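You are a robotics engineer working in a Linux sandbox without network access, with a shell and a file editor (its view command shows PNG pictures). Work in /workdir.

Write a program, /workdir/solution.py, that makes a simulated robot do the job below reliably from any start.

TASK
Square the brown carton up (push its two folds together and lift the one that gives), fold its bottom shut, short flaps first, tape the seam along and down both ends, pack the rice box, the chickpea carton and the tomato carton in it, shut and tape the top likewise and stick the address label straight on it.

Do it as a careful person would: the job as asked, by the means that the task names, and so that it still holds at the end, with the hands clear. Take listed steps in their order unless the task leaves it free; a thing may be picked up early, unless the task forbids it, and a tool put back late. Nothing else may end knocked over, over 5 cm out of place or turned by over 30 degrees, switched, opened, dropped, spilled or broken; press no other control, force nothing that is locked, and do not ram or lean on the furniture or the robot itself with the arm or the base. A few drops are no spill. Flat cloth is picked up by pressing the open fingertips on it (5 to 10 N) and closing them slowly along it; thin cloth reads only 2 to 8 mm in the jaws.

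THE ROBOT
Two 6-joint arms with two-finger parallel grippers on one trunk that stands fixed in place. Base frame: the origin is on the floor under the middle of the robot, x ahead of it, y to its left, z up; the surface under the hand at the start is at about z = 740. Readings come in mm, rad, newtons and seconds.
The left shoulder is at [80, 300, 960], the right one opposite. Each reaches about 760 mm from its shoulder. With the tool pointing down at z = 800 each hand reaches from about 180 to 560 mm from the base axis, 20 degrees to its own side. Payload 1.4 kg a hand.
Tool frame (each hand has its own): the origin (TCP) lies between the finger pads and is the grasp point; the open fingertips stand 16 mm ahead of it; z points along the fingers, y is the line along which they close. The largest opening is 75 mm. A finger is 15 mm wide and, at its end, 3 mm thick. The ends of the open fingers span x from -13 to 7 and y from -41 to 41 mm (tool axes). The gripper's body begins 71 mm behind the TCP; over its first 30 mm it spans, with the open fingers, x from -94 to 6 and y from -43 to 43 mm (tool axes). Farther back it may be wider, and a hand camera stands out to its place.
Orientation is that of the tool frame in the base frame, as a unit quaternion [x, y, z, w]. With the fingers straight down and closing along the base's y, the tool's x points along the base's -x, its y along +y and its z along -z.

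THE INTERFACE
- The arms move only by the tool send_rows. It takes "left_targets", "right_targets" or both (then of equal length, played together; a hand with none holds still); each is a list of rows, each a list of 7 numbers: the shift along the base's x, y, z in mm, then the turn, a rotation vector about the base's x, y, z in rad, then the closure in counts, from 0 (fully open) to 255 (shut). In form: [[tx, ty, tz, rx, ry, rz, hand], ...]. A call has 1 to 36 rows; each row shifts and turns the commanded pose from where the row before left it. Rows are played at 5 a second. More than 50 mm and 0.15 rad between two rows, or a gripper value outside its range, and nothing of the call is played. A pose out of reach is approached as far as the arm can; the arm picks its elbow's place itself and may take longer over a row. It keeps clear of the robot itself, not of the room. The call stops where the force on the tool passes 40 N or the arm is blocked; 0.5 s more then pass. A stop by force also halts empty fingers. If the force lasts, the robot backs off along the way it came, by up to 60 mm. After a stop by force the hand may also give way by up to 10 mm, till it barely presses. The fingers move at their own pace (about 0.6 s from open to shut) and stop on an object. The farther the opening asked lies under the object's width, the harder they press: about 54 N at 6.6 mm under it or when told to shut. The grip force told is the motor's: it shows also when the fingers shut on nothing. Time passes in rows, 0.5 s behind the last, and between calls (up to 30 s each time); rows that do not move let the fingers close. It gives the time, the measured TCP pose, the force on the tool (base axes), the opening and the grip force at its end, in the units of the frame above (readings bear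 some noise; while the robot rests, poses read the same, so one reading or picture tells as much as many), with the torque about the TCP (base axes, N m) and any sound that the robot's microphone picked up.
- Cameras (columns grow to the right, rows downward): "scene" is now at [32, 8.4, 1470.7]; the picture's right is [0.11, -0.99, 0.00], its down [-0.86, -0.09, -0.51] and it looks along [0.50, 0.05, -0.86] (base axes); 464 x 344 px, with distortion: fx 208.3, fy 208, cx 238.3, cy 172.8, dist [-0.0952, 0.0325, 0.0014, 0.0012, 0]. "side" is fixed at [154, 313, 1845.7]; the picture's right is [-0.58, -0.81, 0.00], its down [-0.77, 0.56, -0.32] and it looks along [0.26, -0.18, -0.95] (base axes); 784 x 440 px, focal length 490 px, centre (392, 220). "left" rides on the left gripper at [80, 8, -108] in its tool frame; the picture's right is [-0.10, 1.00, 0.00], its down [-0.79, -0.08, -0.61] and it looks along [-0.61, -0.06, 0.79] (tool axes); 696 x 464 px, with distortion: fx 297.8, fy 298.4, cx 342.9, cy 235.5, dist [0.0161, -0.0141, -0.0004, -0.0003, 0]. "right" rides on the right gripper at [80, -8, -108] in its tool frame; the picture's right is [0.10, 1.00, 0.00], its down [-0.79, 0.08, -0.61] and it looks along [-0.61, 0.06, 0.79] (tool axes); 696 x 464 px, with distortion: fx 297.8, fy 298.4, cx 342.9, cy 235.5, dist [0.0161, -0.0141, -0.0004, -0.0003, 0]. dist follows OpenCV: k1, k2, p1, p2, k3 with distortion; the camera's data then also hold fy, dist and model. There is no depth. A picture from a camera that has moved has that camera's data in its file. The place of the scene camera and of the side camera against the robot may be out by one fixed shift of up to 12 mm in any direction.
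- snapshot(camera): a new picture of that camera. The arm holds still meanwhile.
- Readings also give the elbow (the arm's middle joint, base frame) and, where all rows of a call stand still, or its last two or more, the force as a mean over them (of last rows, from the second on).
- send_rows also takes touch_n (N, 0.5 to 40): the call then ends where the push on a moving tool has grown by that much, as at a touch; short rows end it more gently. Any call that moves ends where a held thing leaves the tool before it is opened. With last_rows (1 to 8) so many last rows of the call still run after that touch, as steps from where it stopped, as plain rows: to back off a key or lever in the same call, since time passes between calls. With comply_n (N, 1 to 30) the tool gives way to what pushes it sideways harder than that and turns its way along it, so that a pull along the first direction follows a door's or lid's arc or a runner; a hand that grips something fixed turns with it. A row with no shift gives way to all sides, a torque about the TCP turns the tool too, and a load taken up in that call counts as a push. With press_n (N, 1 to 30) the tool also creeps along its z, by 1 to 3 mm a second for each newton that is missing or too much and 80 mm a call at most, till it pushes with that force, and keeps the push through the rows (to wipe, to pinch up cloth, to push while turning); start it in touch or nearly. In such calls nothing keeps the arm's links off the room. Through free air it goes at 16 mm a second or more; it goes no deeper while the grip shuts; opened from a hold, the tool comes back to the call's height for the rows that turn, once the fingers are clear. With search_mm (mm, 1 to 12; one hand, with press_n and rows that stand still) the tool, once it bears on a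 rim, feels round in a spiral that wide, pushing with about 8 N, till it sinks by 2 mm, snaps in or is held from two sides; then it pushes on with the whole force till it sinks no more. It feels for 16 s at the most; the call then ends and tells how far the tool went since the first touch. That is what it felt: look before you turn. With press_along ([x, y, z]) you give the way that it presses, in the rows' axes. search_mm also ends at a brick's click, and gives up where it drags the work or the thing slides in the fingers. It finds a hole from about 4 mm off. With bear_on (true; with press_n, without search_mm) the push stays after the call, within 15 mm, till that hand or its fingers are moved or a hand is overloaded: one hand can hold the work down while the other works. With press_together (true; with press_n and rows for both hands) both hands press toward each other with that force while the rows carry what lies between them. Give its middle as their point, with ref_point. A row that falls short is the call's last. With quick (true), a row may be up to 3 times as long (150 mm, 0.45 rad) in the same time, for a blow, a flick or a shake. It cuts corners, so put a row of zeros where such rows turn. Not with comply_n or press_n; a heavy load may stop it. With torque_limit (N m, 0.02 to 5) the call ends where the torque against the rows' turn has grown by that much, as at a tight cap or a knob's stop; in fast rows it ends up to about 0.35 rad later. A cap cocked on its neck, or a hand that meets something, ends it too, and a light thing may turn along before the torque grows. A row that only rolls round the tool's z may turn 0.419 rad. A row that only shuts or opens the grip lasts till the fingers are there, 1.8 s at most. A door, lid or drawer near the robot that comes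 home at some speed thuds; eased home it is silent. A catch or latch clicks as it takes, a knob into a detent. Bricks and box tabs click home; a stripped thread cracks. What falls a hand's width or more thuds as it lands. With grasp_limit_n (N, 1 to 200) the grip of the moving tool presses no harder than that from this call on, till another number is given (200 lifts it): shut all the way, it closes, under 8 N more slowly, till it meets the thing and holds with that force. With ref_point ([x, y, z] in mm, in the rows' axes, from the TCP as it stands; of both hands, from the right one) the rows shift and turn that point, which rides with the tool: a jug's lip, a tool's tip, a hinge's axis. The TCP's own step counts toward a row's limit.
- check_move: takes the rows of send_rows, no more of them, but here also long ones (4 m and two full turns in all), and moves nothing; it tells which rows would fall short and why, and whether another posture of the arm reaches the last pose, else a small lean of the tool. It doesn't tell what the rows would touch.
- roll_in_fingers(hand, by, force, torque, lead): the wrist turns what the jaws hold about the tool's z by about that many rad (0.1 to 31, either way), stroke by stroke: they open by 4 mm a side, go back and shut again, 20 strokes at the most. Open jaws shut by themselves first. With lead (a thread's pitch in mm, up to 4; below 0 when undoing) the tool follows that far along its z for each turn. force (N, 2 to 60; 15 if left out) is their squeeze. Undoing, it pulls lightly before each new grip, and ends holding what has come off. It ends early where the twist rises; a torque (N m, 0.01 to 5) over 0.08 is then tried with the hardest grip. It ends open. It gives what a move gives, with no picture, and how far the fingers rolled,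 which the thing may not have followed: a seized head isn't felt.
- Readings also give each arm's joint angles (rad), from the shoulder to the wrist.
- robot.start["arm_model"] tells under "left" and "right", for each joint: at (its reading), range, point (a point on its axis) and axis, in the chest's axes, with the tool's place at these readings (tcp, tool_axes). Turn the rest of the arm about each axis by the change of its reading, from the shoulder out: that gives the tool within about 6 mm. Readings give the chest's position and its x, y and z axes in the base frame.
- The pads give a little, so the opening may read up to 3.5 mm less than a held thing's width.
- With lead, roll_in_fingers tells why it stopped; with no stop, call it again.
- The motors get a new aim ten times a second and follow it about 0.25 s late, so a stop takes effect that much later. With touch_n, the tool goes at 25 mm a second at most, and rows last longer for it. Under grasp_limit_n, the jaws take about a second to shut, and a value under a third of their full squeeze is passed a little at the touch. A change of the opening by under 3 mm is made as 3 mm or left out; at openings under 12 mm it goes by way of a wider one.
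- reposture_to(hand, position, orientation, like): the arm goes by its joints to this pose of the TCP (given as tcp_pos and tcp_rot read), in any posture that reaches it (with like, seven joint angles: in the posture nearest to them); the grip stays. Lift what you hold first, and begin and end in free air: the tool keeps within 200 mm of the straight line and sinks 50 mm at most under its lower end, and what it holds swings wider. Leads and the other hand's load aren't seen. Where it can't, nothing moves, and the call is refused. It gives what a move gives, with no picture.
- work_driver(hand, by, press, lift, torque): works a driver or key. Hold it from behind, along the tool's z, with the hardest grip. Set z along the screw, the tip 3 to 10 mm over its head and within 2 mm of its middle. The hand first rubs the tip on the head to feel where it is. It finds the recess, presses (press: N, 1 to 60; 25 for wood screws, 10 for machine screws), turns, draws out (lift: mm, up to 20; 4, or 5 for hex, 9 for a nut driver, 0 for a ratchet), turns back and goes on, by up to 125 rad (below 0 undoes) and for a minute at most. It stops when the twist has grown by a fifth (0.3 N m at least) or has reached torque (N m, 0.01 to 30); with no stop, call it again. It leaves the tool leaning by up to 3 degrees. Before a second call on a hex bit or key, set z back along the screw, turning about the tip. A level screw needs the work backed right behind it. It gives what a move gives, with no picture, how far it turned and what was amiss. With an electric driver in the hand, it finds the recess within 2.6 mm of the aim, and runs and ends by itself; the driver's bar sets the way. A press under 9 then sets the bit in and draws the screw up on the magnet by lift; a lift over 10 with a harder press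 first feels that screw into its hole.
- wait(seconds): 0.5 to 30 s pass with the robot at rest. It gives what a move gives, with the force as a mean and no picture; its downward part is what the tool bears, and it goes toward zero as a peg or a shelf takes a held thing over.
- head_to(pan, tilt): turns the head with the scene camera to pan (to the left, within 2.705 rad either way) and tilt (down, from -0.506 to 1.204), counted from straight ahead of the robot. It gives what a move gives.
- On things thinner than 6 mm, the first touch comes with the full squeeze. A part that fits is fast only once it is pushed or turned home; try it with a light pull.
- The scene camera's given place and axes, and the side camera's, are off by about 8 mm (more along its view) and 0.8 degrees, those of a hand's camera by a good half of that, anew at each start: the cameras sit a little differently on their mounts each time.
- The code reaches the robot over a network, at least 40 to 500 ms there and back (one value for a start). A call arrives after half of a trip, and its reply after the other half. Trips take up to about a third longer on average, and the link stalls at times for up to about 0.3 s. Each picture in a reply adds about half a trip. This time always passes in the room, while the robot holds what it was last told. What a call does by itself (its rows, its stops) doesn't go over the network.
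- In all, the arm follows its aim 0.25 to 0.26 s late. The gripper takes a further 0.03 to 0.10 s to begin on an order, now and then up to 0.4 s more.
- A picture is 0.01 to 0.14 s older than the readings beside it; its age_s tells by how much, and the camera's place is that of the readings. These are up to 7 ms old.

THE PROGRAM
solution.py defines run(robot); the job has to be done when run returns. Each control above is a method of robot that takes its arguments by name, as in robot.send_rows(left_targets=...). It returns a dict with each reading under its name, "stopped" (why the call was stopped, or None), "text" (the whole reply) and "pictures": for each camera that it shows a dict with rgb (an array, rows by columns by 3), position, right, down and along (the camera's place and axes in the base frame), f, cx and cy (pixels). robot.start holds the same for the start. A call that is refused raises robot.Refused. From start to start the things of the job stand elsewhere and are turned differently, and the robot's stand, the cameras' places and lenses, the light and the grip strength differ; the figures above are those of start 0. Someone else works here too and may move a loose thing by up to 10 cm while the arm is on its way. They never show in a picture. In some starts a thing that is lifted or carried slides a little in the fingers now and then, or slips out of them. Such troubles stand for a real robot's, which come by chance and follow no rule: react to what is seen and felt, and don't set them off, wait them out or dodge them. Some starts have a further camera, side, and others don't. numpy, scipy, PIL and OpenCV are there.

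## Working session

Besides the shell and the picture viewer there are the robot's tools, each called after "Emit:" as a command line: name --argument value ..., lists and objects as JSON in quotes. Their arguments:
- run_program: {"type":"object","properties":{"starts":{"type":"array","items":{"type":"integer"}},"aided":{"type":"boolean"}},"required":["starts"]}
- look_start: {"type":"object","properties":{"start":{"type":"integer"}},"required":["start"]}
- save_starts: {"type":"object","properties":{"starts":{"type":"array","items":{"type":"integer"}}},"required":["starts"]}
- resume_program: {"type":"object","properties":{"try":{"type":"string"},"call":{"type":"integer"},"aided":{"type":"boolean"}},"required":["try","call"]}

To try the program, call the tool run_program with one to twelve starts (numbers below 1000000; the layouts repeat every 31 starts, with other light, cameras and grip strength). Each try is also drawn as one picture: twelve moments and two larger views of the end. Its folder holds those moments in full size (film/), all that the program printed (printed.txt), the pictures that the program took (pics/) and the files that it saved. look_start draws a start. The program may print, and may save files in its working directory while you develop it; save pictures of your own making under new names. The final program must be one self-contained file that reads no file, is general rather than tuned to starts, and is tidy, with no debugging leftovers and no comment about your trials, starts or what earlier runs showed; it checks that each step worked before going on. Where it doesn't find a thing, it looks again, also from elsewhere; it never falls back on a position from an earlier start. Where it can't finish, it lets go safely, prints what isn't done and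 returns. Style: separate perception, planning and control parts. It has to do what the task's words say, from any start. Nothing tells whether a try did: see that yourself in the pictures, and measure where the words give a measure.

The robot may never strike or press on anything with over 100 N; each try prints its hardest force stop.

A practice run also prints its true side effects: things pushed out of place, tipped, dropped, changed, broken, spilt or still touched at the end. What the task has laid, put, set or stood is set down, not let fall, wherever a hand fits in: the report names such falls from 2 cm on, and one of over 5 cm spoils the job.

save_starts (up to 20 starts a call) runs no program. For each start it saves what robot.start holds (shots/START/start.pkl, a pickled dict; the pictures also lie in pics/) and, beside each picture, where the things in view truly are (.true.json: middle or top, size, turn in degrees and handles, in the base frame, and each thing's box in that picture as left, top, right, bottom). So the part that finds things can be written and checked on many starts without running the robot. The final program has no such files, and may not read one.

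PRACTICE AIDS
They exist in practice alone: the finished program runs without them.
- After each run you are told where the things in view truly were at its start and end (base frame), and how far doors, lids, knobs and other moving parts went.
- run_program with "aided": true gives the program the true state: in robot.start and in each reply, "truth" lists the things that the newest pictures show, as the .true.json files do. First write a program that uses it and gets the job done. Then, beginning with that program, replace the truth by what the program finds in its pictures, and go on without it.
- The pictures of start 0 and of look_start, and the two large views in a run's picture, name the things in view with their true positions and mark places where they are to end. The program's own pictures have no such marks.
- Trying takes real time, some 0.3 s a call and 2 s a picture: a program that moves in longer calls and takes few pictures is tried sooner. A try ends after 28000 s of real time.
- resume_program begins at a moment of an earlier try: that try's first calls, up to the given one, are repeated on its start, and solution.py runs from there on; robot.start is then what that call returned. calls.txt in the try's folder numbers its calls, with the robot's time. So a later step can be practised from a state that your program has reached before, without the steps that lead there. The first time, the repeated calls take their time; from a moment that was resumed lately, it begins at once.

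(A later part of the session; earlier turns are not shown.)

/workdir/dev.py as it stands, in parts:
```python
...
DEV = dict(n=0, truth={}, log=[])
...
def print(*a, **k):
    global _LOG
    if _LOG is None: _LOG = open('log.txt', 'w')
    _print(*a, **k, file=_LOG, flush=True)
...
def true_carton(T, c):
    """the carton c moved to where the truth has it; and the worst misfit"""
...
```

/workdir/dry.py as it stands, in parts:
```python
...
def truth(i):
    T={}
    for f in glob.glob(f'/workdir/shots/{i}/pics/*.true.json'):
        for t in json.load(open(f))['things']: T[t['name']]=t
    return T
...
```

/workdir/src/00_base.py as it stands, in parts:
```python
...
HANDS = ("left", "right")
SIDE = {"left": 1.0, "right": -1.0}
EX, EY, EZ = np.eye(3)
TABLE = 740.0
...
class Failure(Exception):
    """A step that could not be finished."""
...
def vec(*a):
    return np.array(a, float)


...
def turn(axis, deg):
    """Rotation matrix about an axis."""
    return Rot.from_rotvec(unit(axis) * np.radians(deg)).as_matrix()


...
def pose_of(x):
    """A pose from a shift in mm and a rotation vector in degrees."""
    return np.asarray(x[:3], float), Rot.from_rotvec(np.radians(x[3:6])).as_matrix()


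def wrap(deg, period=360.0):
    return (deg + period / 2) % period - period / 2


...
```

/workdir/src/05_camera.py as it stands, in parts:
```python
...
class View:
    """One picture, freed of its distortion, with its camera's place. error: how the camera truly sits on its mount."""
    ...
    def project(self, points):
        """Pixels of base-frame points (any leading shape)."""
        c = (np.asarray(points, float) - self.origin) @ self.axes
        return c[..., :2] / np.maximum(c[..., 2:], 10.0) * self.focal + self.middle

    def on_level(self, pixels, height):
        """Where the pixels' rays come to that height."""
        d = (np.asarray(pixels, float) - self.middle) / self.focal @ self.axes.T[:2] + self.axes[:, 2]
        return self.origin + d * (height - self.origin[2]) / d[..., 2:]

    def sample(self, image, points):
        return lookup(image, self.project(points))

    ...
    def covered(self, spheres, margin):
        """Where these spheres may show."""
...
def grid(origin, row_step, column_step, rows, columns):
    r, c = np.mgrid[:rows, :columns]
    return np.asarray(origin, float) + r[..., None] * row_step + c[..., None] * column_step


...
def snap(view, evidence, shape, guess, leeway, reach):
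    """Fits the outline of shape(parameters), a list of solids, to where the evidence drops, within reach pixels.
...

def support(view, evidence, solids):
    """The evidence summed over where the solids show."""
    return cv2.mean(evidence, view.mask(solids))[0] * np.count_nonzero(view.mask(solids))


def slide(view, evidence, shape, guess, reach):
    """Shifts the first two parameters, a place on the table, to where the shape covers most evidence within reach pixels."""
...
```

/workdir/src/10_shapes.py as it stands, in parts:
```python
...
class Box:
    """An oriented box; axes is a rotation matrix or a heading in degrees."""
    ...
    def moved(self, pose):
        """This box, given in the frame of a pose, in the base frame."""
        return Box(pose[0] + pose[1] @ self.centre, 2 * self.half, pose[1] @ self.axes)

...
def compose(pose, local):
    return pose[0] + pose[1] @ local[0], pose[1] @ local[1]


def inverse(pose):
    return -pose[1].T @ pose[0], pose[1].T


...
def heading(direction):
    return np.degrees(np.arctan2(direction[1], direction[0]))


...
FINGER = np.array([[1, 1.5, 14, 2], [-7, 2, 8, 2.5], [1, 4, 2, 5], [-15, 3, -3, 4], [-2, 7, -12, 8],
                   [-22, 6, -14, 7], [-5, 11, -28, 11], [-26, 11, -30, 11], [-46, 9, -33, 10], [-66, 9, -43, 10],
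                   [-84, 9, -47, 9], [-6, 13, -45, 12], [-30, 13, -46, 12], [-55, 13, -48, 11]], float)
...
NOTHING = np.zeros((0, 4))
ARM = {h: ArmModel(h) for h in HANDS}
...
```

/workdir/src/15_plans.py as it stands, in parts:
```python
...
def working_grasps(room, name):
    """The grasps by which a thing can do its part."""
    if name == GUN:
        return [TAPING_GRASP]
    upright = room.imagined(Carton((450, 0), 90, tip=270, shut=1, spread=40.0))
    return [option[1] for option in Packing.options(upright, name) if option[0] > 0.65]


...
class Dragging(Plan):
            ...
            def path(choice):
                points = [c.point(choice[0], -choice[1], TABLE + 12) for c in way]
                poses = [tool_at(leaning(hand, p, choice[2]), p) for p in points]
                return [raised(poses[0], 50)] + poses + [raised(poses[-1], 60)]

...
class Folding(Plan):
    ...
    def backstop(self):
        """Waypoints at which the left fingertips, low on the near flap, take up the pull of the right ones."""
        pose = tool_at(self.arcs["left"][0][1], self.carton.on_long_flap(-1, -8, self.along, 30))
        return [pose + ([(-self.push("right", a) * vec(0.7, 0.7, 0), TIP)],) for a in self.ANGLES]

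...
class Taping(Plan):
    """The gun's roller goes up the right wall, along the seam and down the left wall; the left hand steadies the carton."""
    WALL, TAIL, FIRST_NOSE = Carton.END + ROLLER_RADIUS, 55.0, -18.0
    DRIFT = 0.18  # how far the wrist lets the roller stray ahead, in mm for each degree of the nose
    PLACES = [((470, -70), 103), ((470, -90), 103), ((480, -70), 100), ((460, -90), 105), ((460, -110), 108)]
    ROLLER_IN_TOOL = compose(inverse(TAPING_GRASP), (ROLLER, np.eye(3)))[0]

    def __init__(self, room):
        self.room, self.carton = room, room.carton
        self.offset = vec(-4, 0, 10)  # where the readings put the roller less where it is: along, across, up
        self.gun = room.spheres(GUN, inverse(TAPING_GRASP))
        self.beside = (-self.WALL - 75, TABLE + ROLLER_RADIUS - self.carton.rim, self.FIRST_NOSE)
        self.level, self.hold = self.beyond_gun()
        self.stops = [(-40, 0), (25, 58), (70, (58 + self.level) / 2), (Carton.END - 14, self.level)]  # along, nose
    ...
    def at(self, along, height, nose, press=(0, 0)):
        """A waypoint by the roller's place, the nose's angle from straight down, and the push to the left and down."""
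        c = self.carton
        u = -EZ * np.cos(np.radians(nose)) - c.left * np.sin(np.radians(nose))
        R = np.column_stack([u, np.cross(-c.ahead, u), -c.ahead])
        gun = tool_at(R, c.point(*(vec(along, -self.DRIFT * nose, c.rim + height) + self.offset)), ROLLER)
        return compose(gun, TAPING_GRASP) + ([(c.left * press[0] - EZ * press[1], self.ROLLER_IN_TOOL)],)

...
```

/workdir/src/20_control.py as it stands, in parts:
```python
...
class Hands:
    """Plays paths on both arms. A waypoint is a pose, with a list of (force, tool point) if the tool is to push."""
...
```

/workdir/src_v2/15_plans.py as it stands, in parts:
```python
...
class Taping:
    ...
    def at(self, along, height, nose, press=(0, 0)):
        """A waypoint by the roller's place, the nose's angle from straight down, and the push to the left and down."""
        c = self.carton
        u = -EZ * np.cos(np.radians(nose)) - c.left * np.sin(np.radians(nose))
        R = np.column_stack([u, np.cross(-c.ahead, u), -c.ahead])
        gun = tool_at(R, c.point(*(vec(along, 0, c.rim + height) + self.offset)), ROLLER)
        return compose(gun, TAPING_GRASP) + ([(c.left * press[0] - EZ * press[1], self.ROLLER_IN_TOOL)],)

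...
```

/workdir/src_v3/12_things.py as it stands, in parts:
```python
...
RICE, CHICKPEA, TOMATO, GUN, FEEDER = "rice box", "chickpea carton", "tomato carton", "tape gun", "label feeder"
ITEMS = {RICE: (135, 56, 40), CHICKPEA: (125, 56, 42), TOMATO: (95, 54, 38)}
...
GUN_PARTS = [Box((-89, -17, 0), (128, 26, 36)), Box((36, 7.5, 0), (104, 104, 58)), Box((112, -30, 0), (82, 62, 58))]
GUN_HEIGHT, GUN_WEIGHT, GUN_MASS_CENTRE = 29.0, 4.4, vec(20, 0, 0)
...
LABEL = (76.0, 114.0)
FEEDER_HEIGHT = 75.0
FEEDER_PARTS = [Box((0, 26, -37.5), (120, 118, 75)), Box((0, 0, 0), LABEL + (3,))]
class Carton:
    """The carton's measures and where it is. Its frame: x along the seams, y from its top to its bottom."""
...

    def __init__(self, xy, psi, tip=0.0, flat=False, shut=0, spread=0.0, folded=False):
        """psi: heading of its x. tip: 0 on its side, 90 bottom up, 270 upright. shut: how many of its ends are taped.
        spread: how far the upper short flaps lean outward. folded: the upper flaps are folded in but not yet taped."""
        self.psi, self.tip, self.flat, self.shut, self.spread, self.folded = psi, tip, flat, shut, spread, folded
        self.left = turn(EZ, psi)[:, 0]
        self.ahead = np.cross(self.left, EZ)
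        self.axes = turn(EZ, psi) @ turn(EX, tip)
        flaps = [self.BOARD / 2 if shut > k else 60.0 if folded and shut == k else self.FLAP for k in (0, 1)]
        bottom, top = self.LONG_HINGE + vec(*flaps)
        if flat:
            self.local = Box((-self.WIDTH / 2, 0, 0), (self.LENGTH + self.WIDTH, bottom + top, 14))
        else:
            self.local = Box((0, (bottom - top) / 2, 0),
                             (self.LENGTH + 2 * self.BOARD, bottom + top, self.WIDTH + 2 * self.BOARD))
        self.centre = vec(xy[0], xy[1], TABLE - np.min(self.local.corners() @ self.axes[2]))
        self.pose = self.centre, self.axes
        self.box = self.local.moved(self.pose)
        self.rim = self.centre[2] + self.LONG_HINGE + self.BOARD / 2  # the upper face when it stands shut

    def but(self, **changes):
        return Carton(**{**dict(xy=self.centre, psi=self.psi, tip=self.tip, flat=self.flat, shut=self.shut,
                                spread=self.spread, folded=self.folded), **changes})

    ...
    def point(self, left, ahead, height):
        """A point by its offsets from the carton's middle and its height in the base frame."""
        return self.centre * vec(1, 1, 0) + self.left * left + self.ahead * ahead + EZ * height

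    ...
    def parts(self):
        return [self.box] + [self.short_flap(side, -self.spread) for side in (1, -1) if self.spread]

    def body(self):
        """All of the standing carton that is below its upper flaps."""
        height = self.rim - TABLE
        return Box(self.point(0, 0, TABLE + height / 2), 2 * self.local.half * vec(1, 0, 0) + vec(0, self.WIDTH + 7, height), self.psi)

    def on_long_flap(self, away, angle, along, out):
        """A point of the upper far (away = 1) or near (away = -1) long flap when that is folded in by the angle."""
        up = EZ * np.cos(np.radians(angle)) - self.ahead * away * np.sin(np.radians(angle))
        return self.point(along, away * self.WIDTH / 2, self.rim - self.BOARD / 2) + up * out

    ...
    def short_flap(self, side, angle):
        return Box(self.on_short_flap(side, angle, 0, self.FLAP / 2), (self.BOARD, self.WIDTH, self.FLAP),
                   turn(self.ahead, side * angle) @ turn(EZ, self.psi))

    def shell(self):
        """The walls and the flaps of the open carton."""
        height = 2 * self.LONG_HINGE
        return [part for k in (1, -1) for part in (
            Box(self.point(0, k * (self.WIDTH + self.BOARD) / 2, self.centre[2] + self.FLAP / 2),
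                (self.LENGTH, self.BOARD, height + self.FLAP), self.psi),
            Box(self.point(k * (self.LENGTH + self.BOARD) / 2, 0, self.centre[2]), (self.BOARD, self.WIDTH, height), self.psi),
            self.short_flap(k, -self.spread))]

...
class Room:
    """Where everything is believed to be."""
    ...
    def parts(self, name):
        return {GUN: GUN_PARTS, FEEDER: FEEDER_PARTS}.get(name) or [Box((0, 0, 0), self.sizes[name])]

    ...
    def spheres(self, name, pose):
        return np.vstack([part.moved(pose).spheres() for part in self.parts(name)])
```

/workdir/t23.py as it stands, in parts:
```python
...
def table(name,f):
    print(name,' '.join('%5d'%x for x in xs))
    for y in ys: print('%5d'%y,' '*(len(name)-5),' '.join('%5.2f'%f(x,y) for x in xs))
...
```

View /workdir/v/a.png

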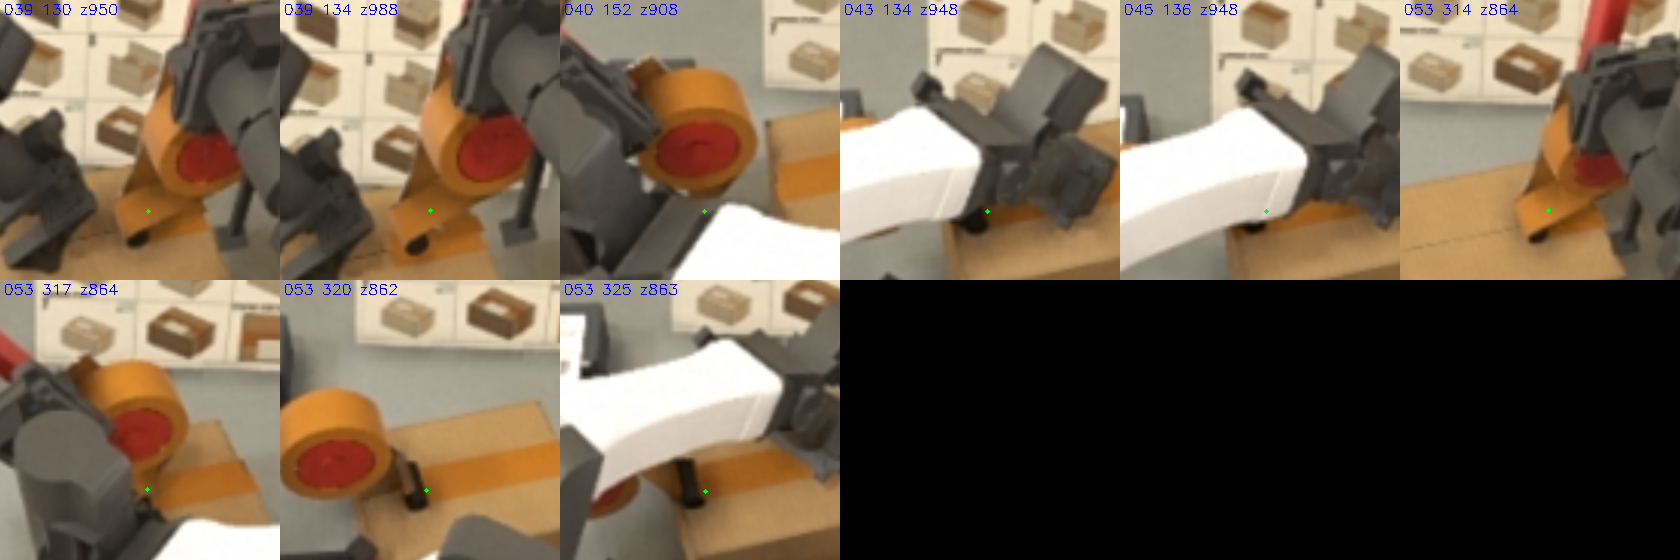

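```bash
cd /workdir; python3 - <<'E'
p='/workdir/src/05_camera.py'; s=open(p).read()
a=s.index('def support(')
s=s[:a]+'''def slide(view, layers, reach):
    """layers: pairs of evidence and solids, each hiding those before it. Finds the shift of up to reach pixels at which
    they cover most evidence; gives the sum of that, its mean over the pixels that bear any, and the shift on the table."""
    masks = [view.mask(solids) for _, solids in layers]
    u, v, width, height = cv2.boundingRect(np.bitwise_or.reduce(masks))
    if not width:
        return -np.inf, -1.0, np.zeros(2)
    hidden, total, known = np.zeros((height, width), np.float32), 0, 0
    for (evidence, _), mask in zip(layers[::-1], masks[::-1]):
        shown = mask[v:v + height, u:u + width] * (1 - hidden)
        hidden += shown
        around = np.pad(evidence, reach)[v:v + height + 2 * reach, u:u + width + 2 * reach]
        total = total + cv2.matchTemplate(around, shown, cv2.TM_CCORR)
        known = known + cv2.matchTemplate((around != 0).astype(np.float32), shown, cv2.TM_CCORR)
    _, score, _, at = cv2.minMaxLoc(total)
    middle = np.vstack(layers[-1][1]).mean(0)
    shift = view.on_level(view.project(middle) + at - reach, middle[2]) - middle
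    return score, score / max(known[at[::-1]], hidden.sum() / 2), shift[:2]


def search(view, look, guesses, reach):
    """Slides look(parameters), a list of layers, from each guess; the first two parameters are a place on the table.
    Gives the best sum of evidence, its mean and the parameters."""
    found = []
    for guess in guesses:
        x = np.array(guess, float)
        for span in (reach, 6):
            score, mean, shift = slide(view, look(x), span)
            x[:2] += shift
        found.append((score, mean, x))
    return max(found, key=lambda result: result[0])


def disc(centre, radius, axes=np.eye(3), length=0.0):
    """The corners of a round plate or cylinder about the third axis."""
    rim = [(radius * np.cos(a), radius * np.sin(a), z) for a in np.arange(16) * np.pi / 8 for z in {-length / 2, length / 2}]
    return centre + np.array(rim) @ axes.T


class Colours:
    """Evidence for each colour in a view: from -1 (another colour) to 1, and 0 where nothing can be told."""
    WHITE = vec(134, 128, 114)  # how the grey table shows to an average camera

    def __init__(self, view, hidden, grey=WHITE):
        r, g, b = np.moveaxis(view.rgb / grey, -1, 0)
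        total = r + b + 0.08
        red, yellow = (r - g) / total, (g - b) / total
        warm = red + yellow
        tests = {"card": [(warm - 0.14) / 0.14],
                 "grey": [(0.14 - warm) / 0.1],
                 "red": [(red - 0.26) / 0.12, (red - 2 * yellow) / 0.15],
                 "orange": [(warm - 0.41) / 0.08, (2 * yellow - red) / 0.1, (1.6 * red - yellow) / 0.08],
                 "yellow": [(yellow - 0.25) / 0.08, (yellow - 1.6 * red) / 0.08],
                 "white": [(b - 1.15) / 0.35],
                 "dark": [(0.62 - r) / 0.25]}
        self.known = view.inside & ~hidden
        self.tests = tests

    def __getitem__(self, colour):
        return (np.clip(np.min(self.tests[colour], 0) + 1e-6, -1, 1) * self.known).astype(np.float32)
'''
open(p,'w').write(s)

p='/workdir/src/12_things.py'; s=open(p).read()
s=s.replace('''    def __init__(self, xy, psi, tip=0.0, flat=False, shut=0, spread=0.0, folded=False):
        """psi: heading of its x. tip: 0 on its side, 90 bottom up, 270 upright. shut: how many of its ends are taped.
        spread: how far the upper short flaps lean outward. folded: the upper flaps are folded in but not yet taped."""
        self.psi, self.tip, self.flat, self.shut, self.spread, self.folded = psi, tip, flat, shut, spread, folded
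''','''    SPREAD, CREASED, FOLDED = -38.0, 92.0, (48.0, 48.0)  # the angles to which flaps spring back

    def __init__(self, xy, psi, tip=0.0, flat=False, shut=0, short=0.0, long=(0.0, 0.0)):
        """psi: heading of its x. tip: 0 on its side, 90 bottom up, 270 upright. shut: how many of its ends are taped.
        short, long: how far the upper flaps are folded in, of the long ones the near one first."""
        self.psi, self.tip, self.flat, self.shut, self.short, self.long = psi, tip, flat, shut, short, long
        self.folded = min(long) > 0
''').replace("60.0 if folded and shut == k","60.0 if self.folded and shut == k").replace("spread=self.spread, folded=self.folded)","short=self.short, long=self.long)")
s=s.replace("[self.short_flap(side, -self.spread) for side in (1, -1) if self.spread]","[self.short_flap(side, self.short) for side in (1, -1) if self.short < 0]")
s=s.replace("self.short_flap(k, -self.spread))]","self.short_flap(k, self.short))]")
s=s.replace('''    def body(self):''','''    def solids(self, skew=0.0):
        """The corners of its convex parts. skew: how far the end walls lean to the right while it lies on its side."""
        if self.flat:
            return [Box(self.point(-self.WIDTH / 2, 0, TABLE + 4), (2 * self.local.half[0] + 3, 2 * self.local.half[1], 8), self.psi).corners()]
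        if (self.tip, self.shut) in ((90, 0), (270, 1)):
            flaps = [self.short_flap(side, self.short) for side in (1, -1)] + list(map(self.long_flap, (-1, 1), self.long))
            return [part.corners() for part in [self.body()] + flaps]
        corners = self.box.corners()
        return [corners + (corners[:, 2:] - TABLE) * (turn(self.ahead, skew) @ EZ - EZ)]

    def body(self):''')
open(p,'w').write(s)
p='/workdir/src/15_plans.py'; s=open(p).read()
s=s.replace("shut=1, spread=40.0","shut=1, short=Carton.SPREAD")
s=s.replace("self.carton.on_long_flap(-1, -8, self.along, 30))","self.carton.point(self.along, -Carton.WIDTH / 2 - 10, self.carton.rim - 12))")
s=s.replace("Waypoints at which the left fingertips, low on the near flap, take","Waypoints at which the left fingertips on the near wall take")
s=s.replace('''    DRIFT = 0.18  # how far the wrist lets the roller stray ahead, in mm for each degree of the nose
    PLACES = [((470, -70), 103), ((470, -90), 103), ((480, -70), 100), ((460, -90), 105), ((460, -110), 108)]
''','''    PLACES = [((462, -112), 95.5), ((480, -100), 98), ((490, -90), 100)]
''').replace("vec(along, -self.DRIFT * nose, c.rim + height)","vec(along, 0, c.rim + height)")
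open(p,'w').write(s)
E
cat > src/14_eyes.py <<'E'


# ---------------------------------------------------------------- perception: finding the things

PLATFORM = Box((45, 0, 892), (224, 816, 0)).corners()[::2]  # the robot's own top, by which the scene camera is checked
COLOUR_OF = {RICE: "orange", CHICKPEA: "yellow", TOMATO: "red"}
STRIPE = 9.0  # an item's face is pale along one edge


def appearance(name, pose, size):
    """Pairs of a colour and the solids that show it, each hiding those before it; the last is the sharpest."""
    def box(centre, measures):
        return Box(centre, measures).moved(pose).corners()

    if name == GUN:
        roll = compose(pose, (GUN_PARTS[1].centre, np.eye(3)))
        return [("orange", [disc(roll[0], 55, roll[1], 48)]),
                ("red", [box((-89, -16.7, 0), (128, 23, 34)), disc(roll[0] + 26 * roll[1][:, 2], 37, roll[1])])]
    if name == FEEDER:
        return [("dark", [FEEDER_PARTS[0].moved(pose).corners()]), ("white", [box((0, 0, 0), LABEL + (0,))[::2]])]
    return [(COLOUR_OF[name], [box((0, 0, 0), size)])]


def placed(x):
    """A pose from x, y, heading and height, and from two tilts if they are given."""
    return vec(x[0], x[1], x[3]), turn(EZ, x[2]) @ pose_of([0, 0, 0, *x[4:], 0, 0, 0])[1]


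def parameters(pose):
    return vec(pose[0][0], pose[0][1], heading(pose[1][:, 0]), pose[0][2])


class Eyes:
    """Looks with the head's camera and the hands' ones, and tells the room what it finds."""
    TILT = 1.1

    def __init__(self, hands, room):
        self.hands, self.room = hands, room
        self.mount, self.grey, self.pan = np.zeros(6), Colours.WHITE, None
        self.brown = None  # where the scene camera sees the carton's colour without the carton

    def scene(self, pan=0.0):
        if pan != self.pan:
            self.hands.robot.head_to(pan=pan, tilt=self.TILT)
            self.count()  # DEV
            self.pan = pan
        view = View(self.hands.picture("scene"), 1.0, self.mount)
        return view, Colours(view, view.covered(self.arms(), 10), self.grey)

    def hand_view(self, hand):
        view = View(self.hands.picture(hand), 0.6)
        return view, Colours(view, view.covered(self.hands.spheres(hand)[:2 * len(FINGER) + 12], 3))

    def arms(self):
        bases = [np.append(ARM[hand].base + EZ * z, 45) for hand in HANDS for z in (-40, 20, 70)]
        return np.vstack([self.hands.spheres(hand) for hand in HANDS] + bases)

    # ---- the first look

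    def survey(self):
        self.mount = np.zeros(6)
        self.calibrate(self.scene()[0])
        view, colours = self.scene()
        self.room.edge = self.table_edge(view, colours)
        self.room.carton = self.flat_carton(view, colours)
        self.room.poses.clear()
        for name in (GUN, FEEDER, *ITEMS):
            self.find(name, (view, colours))
        things = self.room.carton.solids() + [solid for name in self.room.poses for solid in self.solids(name)]
        columns, rows = np.meshgrid(*map(np.arange, view.size))
        before_table = view.on_level(np.dstack([columns, rows]), TABLE)[..., 0] < self.room.edge + 6
        brown = (colours["card"] > -0.2) & colours.known & (cv2.dilate(view.mask(things), np.ones((9, 9))) == 0)
        self.brown = before_table | (cv2.dilate(brown.astype(np.uint8), np.ones((3, 3))) > 0)

    def calibrate(self, view):
        """Finds how the camera sits on its mount, and how it shows the grey table."""
        def platform(error):
            p, R = compose(compose(view.told, inverse(pose_of(error))), inverse(view.told))
            return [PLATFORM @ R.T + p]

        warm, known = view.rgb @ vec(1.5, 0, -1), view.inside & ~view.covered(self.arms(), 0)
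        evidence = (1.7 - warm / np.median(warm[known & (view.mask([PLATFORM]) > 0)])) * known
        self.mount, found = snap(view, evidence.astype(np.float32), platform, np.zeros(6), (7, 7, 10, 0.6, 0.6, 0.6), 12)
        print('   mount', self.mount, round(found, 2))  # DEV
        if found < 0.4:
            raise Failure("the scene camera does not see the robot's platform")
        pixels = view.rgb[view.mask([Box((520, 0, TABLE), (300, 900, 0)).corners()]) > 0]
        warm = (pixels[:, 0] - pixels[:, 2]) / (pixels[:, 0] + pixels[:, 2] + 10)
        self.grey = np.median(pixels[(warm < np.percentile(warm, 40)) & (pixels[:, 1] > 60) & (pixels[:, 1] < 200)], 0)

    @staticmethod
    def table_edge(view, colours):
        share = np.mean(view.sample(colours["grey"], grid((206, -400, TABLE), 2 * EX, 4 * EY, 140, 200)) > 0, 1)
        return 206.0 + 2 * np.argmax(np.minimum(share[:-12], share[12:]) > 0.15)

    def flat_carton(self, view, colours):
        card, grey = colours["card"], colours["grey"]

        def look(x):
            carton = Carton(x[:2], x[2], flat=True)
            return [(grey, [Box(carton.box.centre, 2 * carton.box.half + (50, 50, 0), x[2]).corners()]), (card, carton.solids())]

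        _, mean, x = search(view, look, [(450, 80, psi) for psi in range(50, 135, 8)], 70)
        x, found = snap(view, card, lambda x: look(x)[1][1], x, (20, 20, 5), 7)
        print('   flat carton', x, round(mean, 2), round(found, 2))  # DEV
        if mean < 0.4 or found < 0.35:
            raise Failure("the flat carton is not to be seen")
        return Carton(x[:2], x[2], flat=True)

    # ---- loose things

    def solids(self, name):
        return [solid for _, solids in appearance(name, self.room.poses[name], self.room.sizes.get(name)) for solid in solids]

    def find(self, name, sight=None):
        """Looks for a thing all over the table; the head turns if it does not show straight ahead."""
        for pan in (0.0, 0.6, -0.6):
            if self.locate(name, *(sight if sight and not pan else self.scene(pan))):
                return
        raise Failure("the %s is not to be seen" % name)

    def locate(self, name, view, colours):
        room = self.room
        others = [solid for other in (GUN, FEEDER) if other != name and other in room.poses for solid in self.solids(other)]
        free = 1 - view.mask(others + (room.carton.solids() if room.carton_in_way else []))
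        evidence = {colour: colours[colour] * free for colour, _ in appearance(name, (np.zeros(3), np.eye(3)), (1, 1, 1))}
        if name == FEEDER:
            evidence["white"] = cv2.morphologyEx(evidence["white"], cv2.MORPH_CLOSE, np.ones((5, 5)))
        sizes = [ITEMS[name], np.array(ITEMS[name])[[0, 2, 1]]] if name in ITEMS else [None]
        found = []
        for size in sizes:
            def look(x, size=size):
                return [(evidence[colour], solids) for colour, solids in appearance(name, placed(x), size)]

            height = TABLE + (GUN_HEIGHT if name == GUN else FEEDER_HEIGHT if name == FEEDER else size[2] / 2)
            turns = range(0, 180 if name in ITEMS else 360, 30)
            x = search(view, look, [(450, y, yaw, height) for y in (-450, 0, 450) for yaw in turns], 90)[2]
            score, mean, x = search(view, look, [x + vec(0, 0, yaw, 0) for yaw in range(-20, 21, 8)], 6)
            x, _ = snap(view, look(x)[-1][0], lambda x: look(x)[-1][1], x, (10, 10, 8, 0.01), 3)
            found.append((score if size is sizes[0] else 0.85 * score, mean, x, size))
        _, mean, x, size = max(found, key=lambda result: result[0])
        self.told(name, x, mean, size)  # DEV
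        if mean < 0.2:
            return False
        if name in ITEMS:
            room.sizes[name] = size
            if name in room.poses:
                before = heading(room.poses[name][1][:, 0])
                x[2] = before + wrap(x[2] - before, 180)
        room.poses[name] = placed(x)
        return True

    def close_up(self, hand, name):
        """A thing's pose as the hand's readings would have it, or None if it is not about where it was thought to be."""
        view, colours = self.hand_view(hand)
        size = np.array(self.room.sizes[name]) - STRIPE * EY if name in ITEMS else None
        colour = appearance(name, self.room.poses[name], size)[-1][0]
        evidence = cv2.morphologyEx(colours[colour], cv2.MORPH_CLOSE, np.ones((5, 5))) * colours.known

        def solids(x):
            return appearance(name, placed(x), size)[-1][1]

        guess = parameters(self.room.poses[name])
        _, mean, x = search(view, lambda x: [(evidence, solids(x))], [guess + vec(0, 0, yaw, 0) for yaw in (-8, 0, 8)], 30)
        x, found = snap(view, evidence, solids, np.append(x, (0, 0)), (12, 12, 6, 6, 1.5, 1.5), 9)
        p, R = placed(x)
        if name in ITEMS:
            pale = [np.median(view.sample(view.rgb, grid(p + R @ (size * vec(-0.3, side / 2, 0.5) + side * 3 * EY), R[:, 0] * 2,
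                                                          R[:, 1] * side, 30, 4))[..., 2]) for side in (1, -1)]
            p = p + R[:, 1] * STRIPE / 2 * np.sign(pale[0] - pale[1])
        self.told(name, np.concatenate([p[:2], x[2:]]), mean, found)  # DEV
        if mean < 0.3 or found < 0.3 or np.linalg.norm(x[:2] - guess[:2]) > 35:
            return None
        return p, turn(EZ, x[2])

    # ---- the carton

    def card(self, colours):
        return colours["card"] * ~self.brown

    def find_carton(self, *expected):
        """Finds the carton near where it is expected, in the likeliest of the expected states."""
        view, colours = self.scene()
        evidence, found = self.card(colours), []
        for carton in expected or [self.room.carton]:
            def solids(x, carton=carton):
                return carton.but(xy=x[:2], psi=x[2]).solids(x[3])

            skewed = carton.tip == 0 and not carton.flat
            guesses = [(*carton.centre[:2], carton.psi + yaw, skew) for yaw in (0, -9, 9, -20, 20) for skew in (0, 18)[:1 + skewed]]
            x = search(view, lambda x: [(evidence, solids(x))], guesses, 45)[2]
            x, share = snap(view, evidence, solids, x, (10, 10, 4, 10 if skewed else 0.01), 6)
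            found.append((*slide(view, [(evidence, solids(x))], 0)[:2], share, carton.but(xy=x[:2], psi=x[2])))
        _, mean, share, carton = max(found, key=lambda result: result[0])
        self.told_carton(carton, found, x)  # DEV
        if mean < 0.5 or share < 0.25:
            raise Failure("the carton is not to be seen as expected")
        self.room.carton = carton
        return carton
E
cat > ptest.py <<'E'
from plib import *
class Replay:
    """Hands that hand out saved pictures"""
    def __init__(s): s.robot=s; s.held={h:NOTHING for h in HANDS}
    def head_to(s,**k): pass
    def set(s,pic,read,T,held=None): s.pic,s.read,s.T=pic,read,T; s.held=held or {h:NOTHING for h in HANDS}
    def load(s,f): P=pickle.load(open(f,'rb')); s.set(P['pic'],P['read'],P['truth'],P.get('held')); return P
    def picture(s,c): return s.pic
    pose=Hands.pose; opening=Hands.opening; spheres=Hands.spheres
TNAME = {GUN: 'red tape gun', FEEDER: 'address label'}
OUT=[]
def err(T,name,x):
    t=T.get(TNAME.get(name,name))
    return t and vec(*(x[:2]-t['centre'][:2]),wrap(x[2]-t['yaw'],180 if name in ITEMS else 360),x[3]-t['centre'][2])
Eyes.count=lambda s:None
Eyes.told=lambda s,name,x,*a:OUT.append((name,err(s.hands.T,name,x),x,*a))
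Eyes.told_carton=lambda s,*a:OUT.append(a)
def eyes():
    H=Replay(); return H,Eyes(H,Room())
def surveys():
    for d in sorted(glob.glob('/workdir/runs/0[5-9]*')):
        fs=sorted(glob.glob(d+'/p00[1-9]_scene.pkl'))
        if fs and d[-12:]>'' and int(os.path.basename(d)[:3])>=56: yield d,fs[-1] if '056' in d else fs[0]
E
cat > t37.py <<'E'
from ptest import *
import time,builtins
for d,f in surveys():
    H,E=eyes(); P=H.load([g for g in sorted(glob.glob(d+'/p00*_scene.pkl'))][2]); OUT.clear(); t=time.time()
    H.T={**truth(int(d.split('start')[1])%31),**H.T}
    try: E.survey()
    except Failure as e: print(e)
    c=true_carton(H.T,E.room.carton)[0]
    print(d[-9:],'edge',E.room.edge,P['room']['edge'],'carton',E.room.carton.centre[:2]-c.centre[:2],round(E.room.carton.psi-c.psi,1),'t %.1f'%(time.time()-t))
    print('    ',*['%s %s %.2f%s'%(o[0][:4],o[1] if o[1] is None else o[1][:3],o[3],'' if o[4] is None or o[4][1]>50 else ' SIDE') for o in OUT])
E
python3 t37.py
```

```text
   mount [ 0.2 -5.2 10.6 -0.4  0.  -0.4] 0.97
   flat carton [427.2  39.6 118.1] 0.82 0.91
_start100 edge 268.0 250.0 carton [ 2.2 -1.6] 0.4 t 0.7
     tape [0.  4.6 1.6] 0.50 labe [ 1.1 -3.1 -0.5] 0.38 rice [ 2.7  2.3 -8.8] 0.21 SIDE chic [4.2 4.8 4.5] 0.39 SIDE toma [1.8 2.5 4.3] 0.30
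   mount [ 2.7  0.9 -6.3 -0.8  0.2  0.1] 0.91
   flat carton [502.7  54.9  96.2] 0.85 0.88
the rice box is not to be seen
_start102 edge 322.0 250.0 carton [2.  0.2] 1.1 t 0.7
     tape [2.1 7.7 0.7] 0.47 labe [-632.7 -648.7   81.4] 0.78 rice [   41.6 -1271.9    61. ] 0.00 rice [   41.6 -1271.9    61. ] 0.00 rice [   41.6 -1271.9    61. ] 0.00
   mount [-1.2 -3.5  9.1 -0.5 -0.  -0.3] 0.96
   flat carton [516.8  27.4  90.2] 0.73 0.79
the rice box is not to be seen
_start106 edge 296.0 250.0 carton [-0.   0.8] 0.6 t 0.7
     tape [-4.5  8.1  0.5] 0.47 labe [-637.5 -558.6   50.9] 0.54 rice [ -248.  -1009.8   -13. ] 0.00 SIDE rice [ -248.  -1009.8   -13. ] 0.00 SIDE rice [ -248.  -1009.8   -13. ] 0.00 SIDE
   mount [ 3.1 -5.2  6.2 -0.3  0.6 -0.1] 0.91
   flat carton [365.4  54.3 102.1] 0.82 0.8
_start109 edge 224.0 250.0 carton [ 1.7 -1.5] 0.7 t 0.7
     tape [0.9 4.9 0.6] 0.49 labe [-479.1 -577.6   89. ] 0.55 rice [ 8.  -2.2  0. ] 0.49 SIDE chic [ 8.7 -1.1  3.3] 0.31 toma [ 0.8  4.5 10.5] 0.45
   mount [-3.6 -5.1 10.  -0.3 -0.3  0.1] 0.93
   flat carton [404.  -79.5 115.8] 0.78 0.75
the rice box is not to be seen
_start111 edge 266.0 250.0 carton [-2.7 -0.9] 0.5 t 0.8
     tape [-5.7 10.7  1.4] 0.46 labe [-426.8 -615.1   68.9] 0.53 rice [-10.7  -8.5  -1.9] 0.09 SIDE rice [-10.7  -8.5  -1.9] 0.09 SIDE rice [-10.7  -8.5  -1.9] 0.09 SIDE
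   mount [ 6.5 -9.5  9.8 -0.1  0.4 -0.1] 0.94
   flat carton [347.3 140.  104. ] 0.85 0.73
6_start93 edge 224.0 250.0 carton [-2.  -0.7] 1.3 t 0.7
     tape [-0.9  6.4  1.2] 0.45 labe [-4.2 -3.4 -0.6] 0.53 rice [ 7.  -4.3 -3.8] 0.50 SIDE chic [-10.8 -16.8  -0.1] 0.47 SIDE toma [-0.6  4.   9.8] 0.41
   mount [ 2.3 -3.3 -6.9 -0.7  0.4 -0. ] 0.95
   flat carton [475.5 149.   88. ] 0.8 0.76
the rice box is not to be seen
6_start95 edge 244.0 250.0 carton [ 0.2 -4.8] 0.4 t 0.8
     tape [-0.7  5.9  1.2] 0.49 labe [-2.2 -5.1  0.1] 0.49 rice [ 3.7  2.  -0.3] 0.14 rice [ 3.7  2.  -0.3] 0.14 rice [ 3.7  2.  -0.3] 0.14
   mount [-5.4 -1.4 -6.8  0.2 -0.5  0.3] 0.98
   flat carton [442.3  -9.8  97. ] 0.89 0.89
the rice box is not to be seen
6_start98 edge 270.0 250.0 carton [ 0.7 -1.2] 0.6 t 0.9
     tape [-0.4  5.3  1.2] 0.59 labe [-1.2 -1.5 -1.1] 0.41 rice [-288.3 -976.4  -64. ] 0.00 SIDE rice [-288.3 -976.4  -64. ] 0.00 SIDE rice [-288.3 -976.4  -64. ] 0.00 SIDE
```

```bash
cd /workdir && ls && wc -l src/*.py dev.py
```

```text
__pycache__
dev.py
dry.py
dryall.sh
e.py
e_gun.py
exp_head.py
kin.py
lg.sh
lib.py
mk.sh
ov.sh
pics
plib.py
ptest.py
rl.sh
runs
shots
show.py
solution.py
src
src_old
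src_v2
src_v3
start0
t1.py
t10.py
t11.py
t12.py
t13.py
t14.py
t15.py
t16.py
t17.py
t18.py
t19.py
t2.py
t20.py
t21.py
t22.py
t23.py
t24.py
t25.py
t26.py
t27.py
t28.py
t29.py
t3.py
t30.py
t31.py
t32.py
t33.py
t34.py
t35.py
t36.py
t37.py
t4.py
t5.py
t6.py
t7.py
t8.py
t9.py
tools_mont.py
v
   132 src/00_base.py
   165 src/05_camera.py
   138 src/10_shapes.py
   143 src/12_things.py
   199 src/14_eyes.py
   537 src/15_plans.py
   153 src/20_control.py
   495 src/30_job.py
    15 src/40_run.py
   157 dev.py
  2134 total
```

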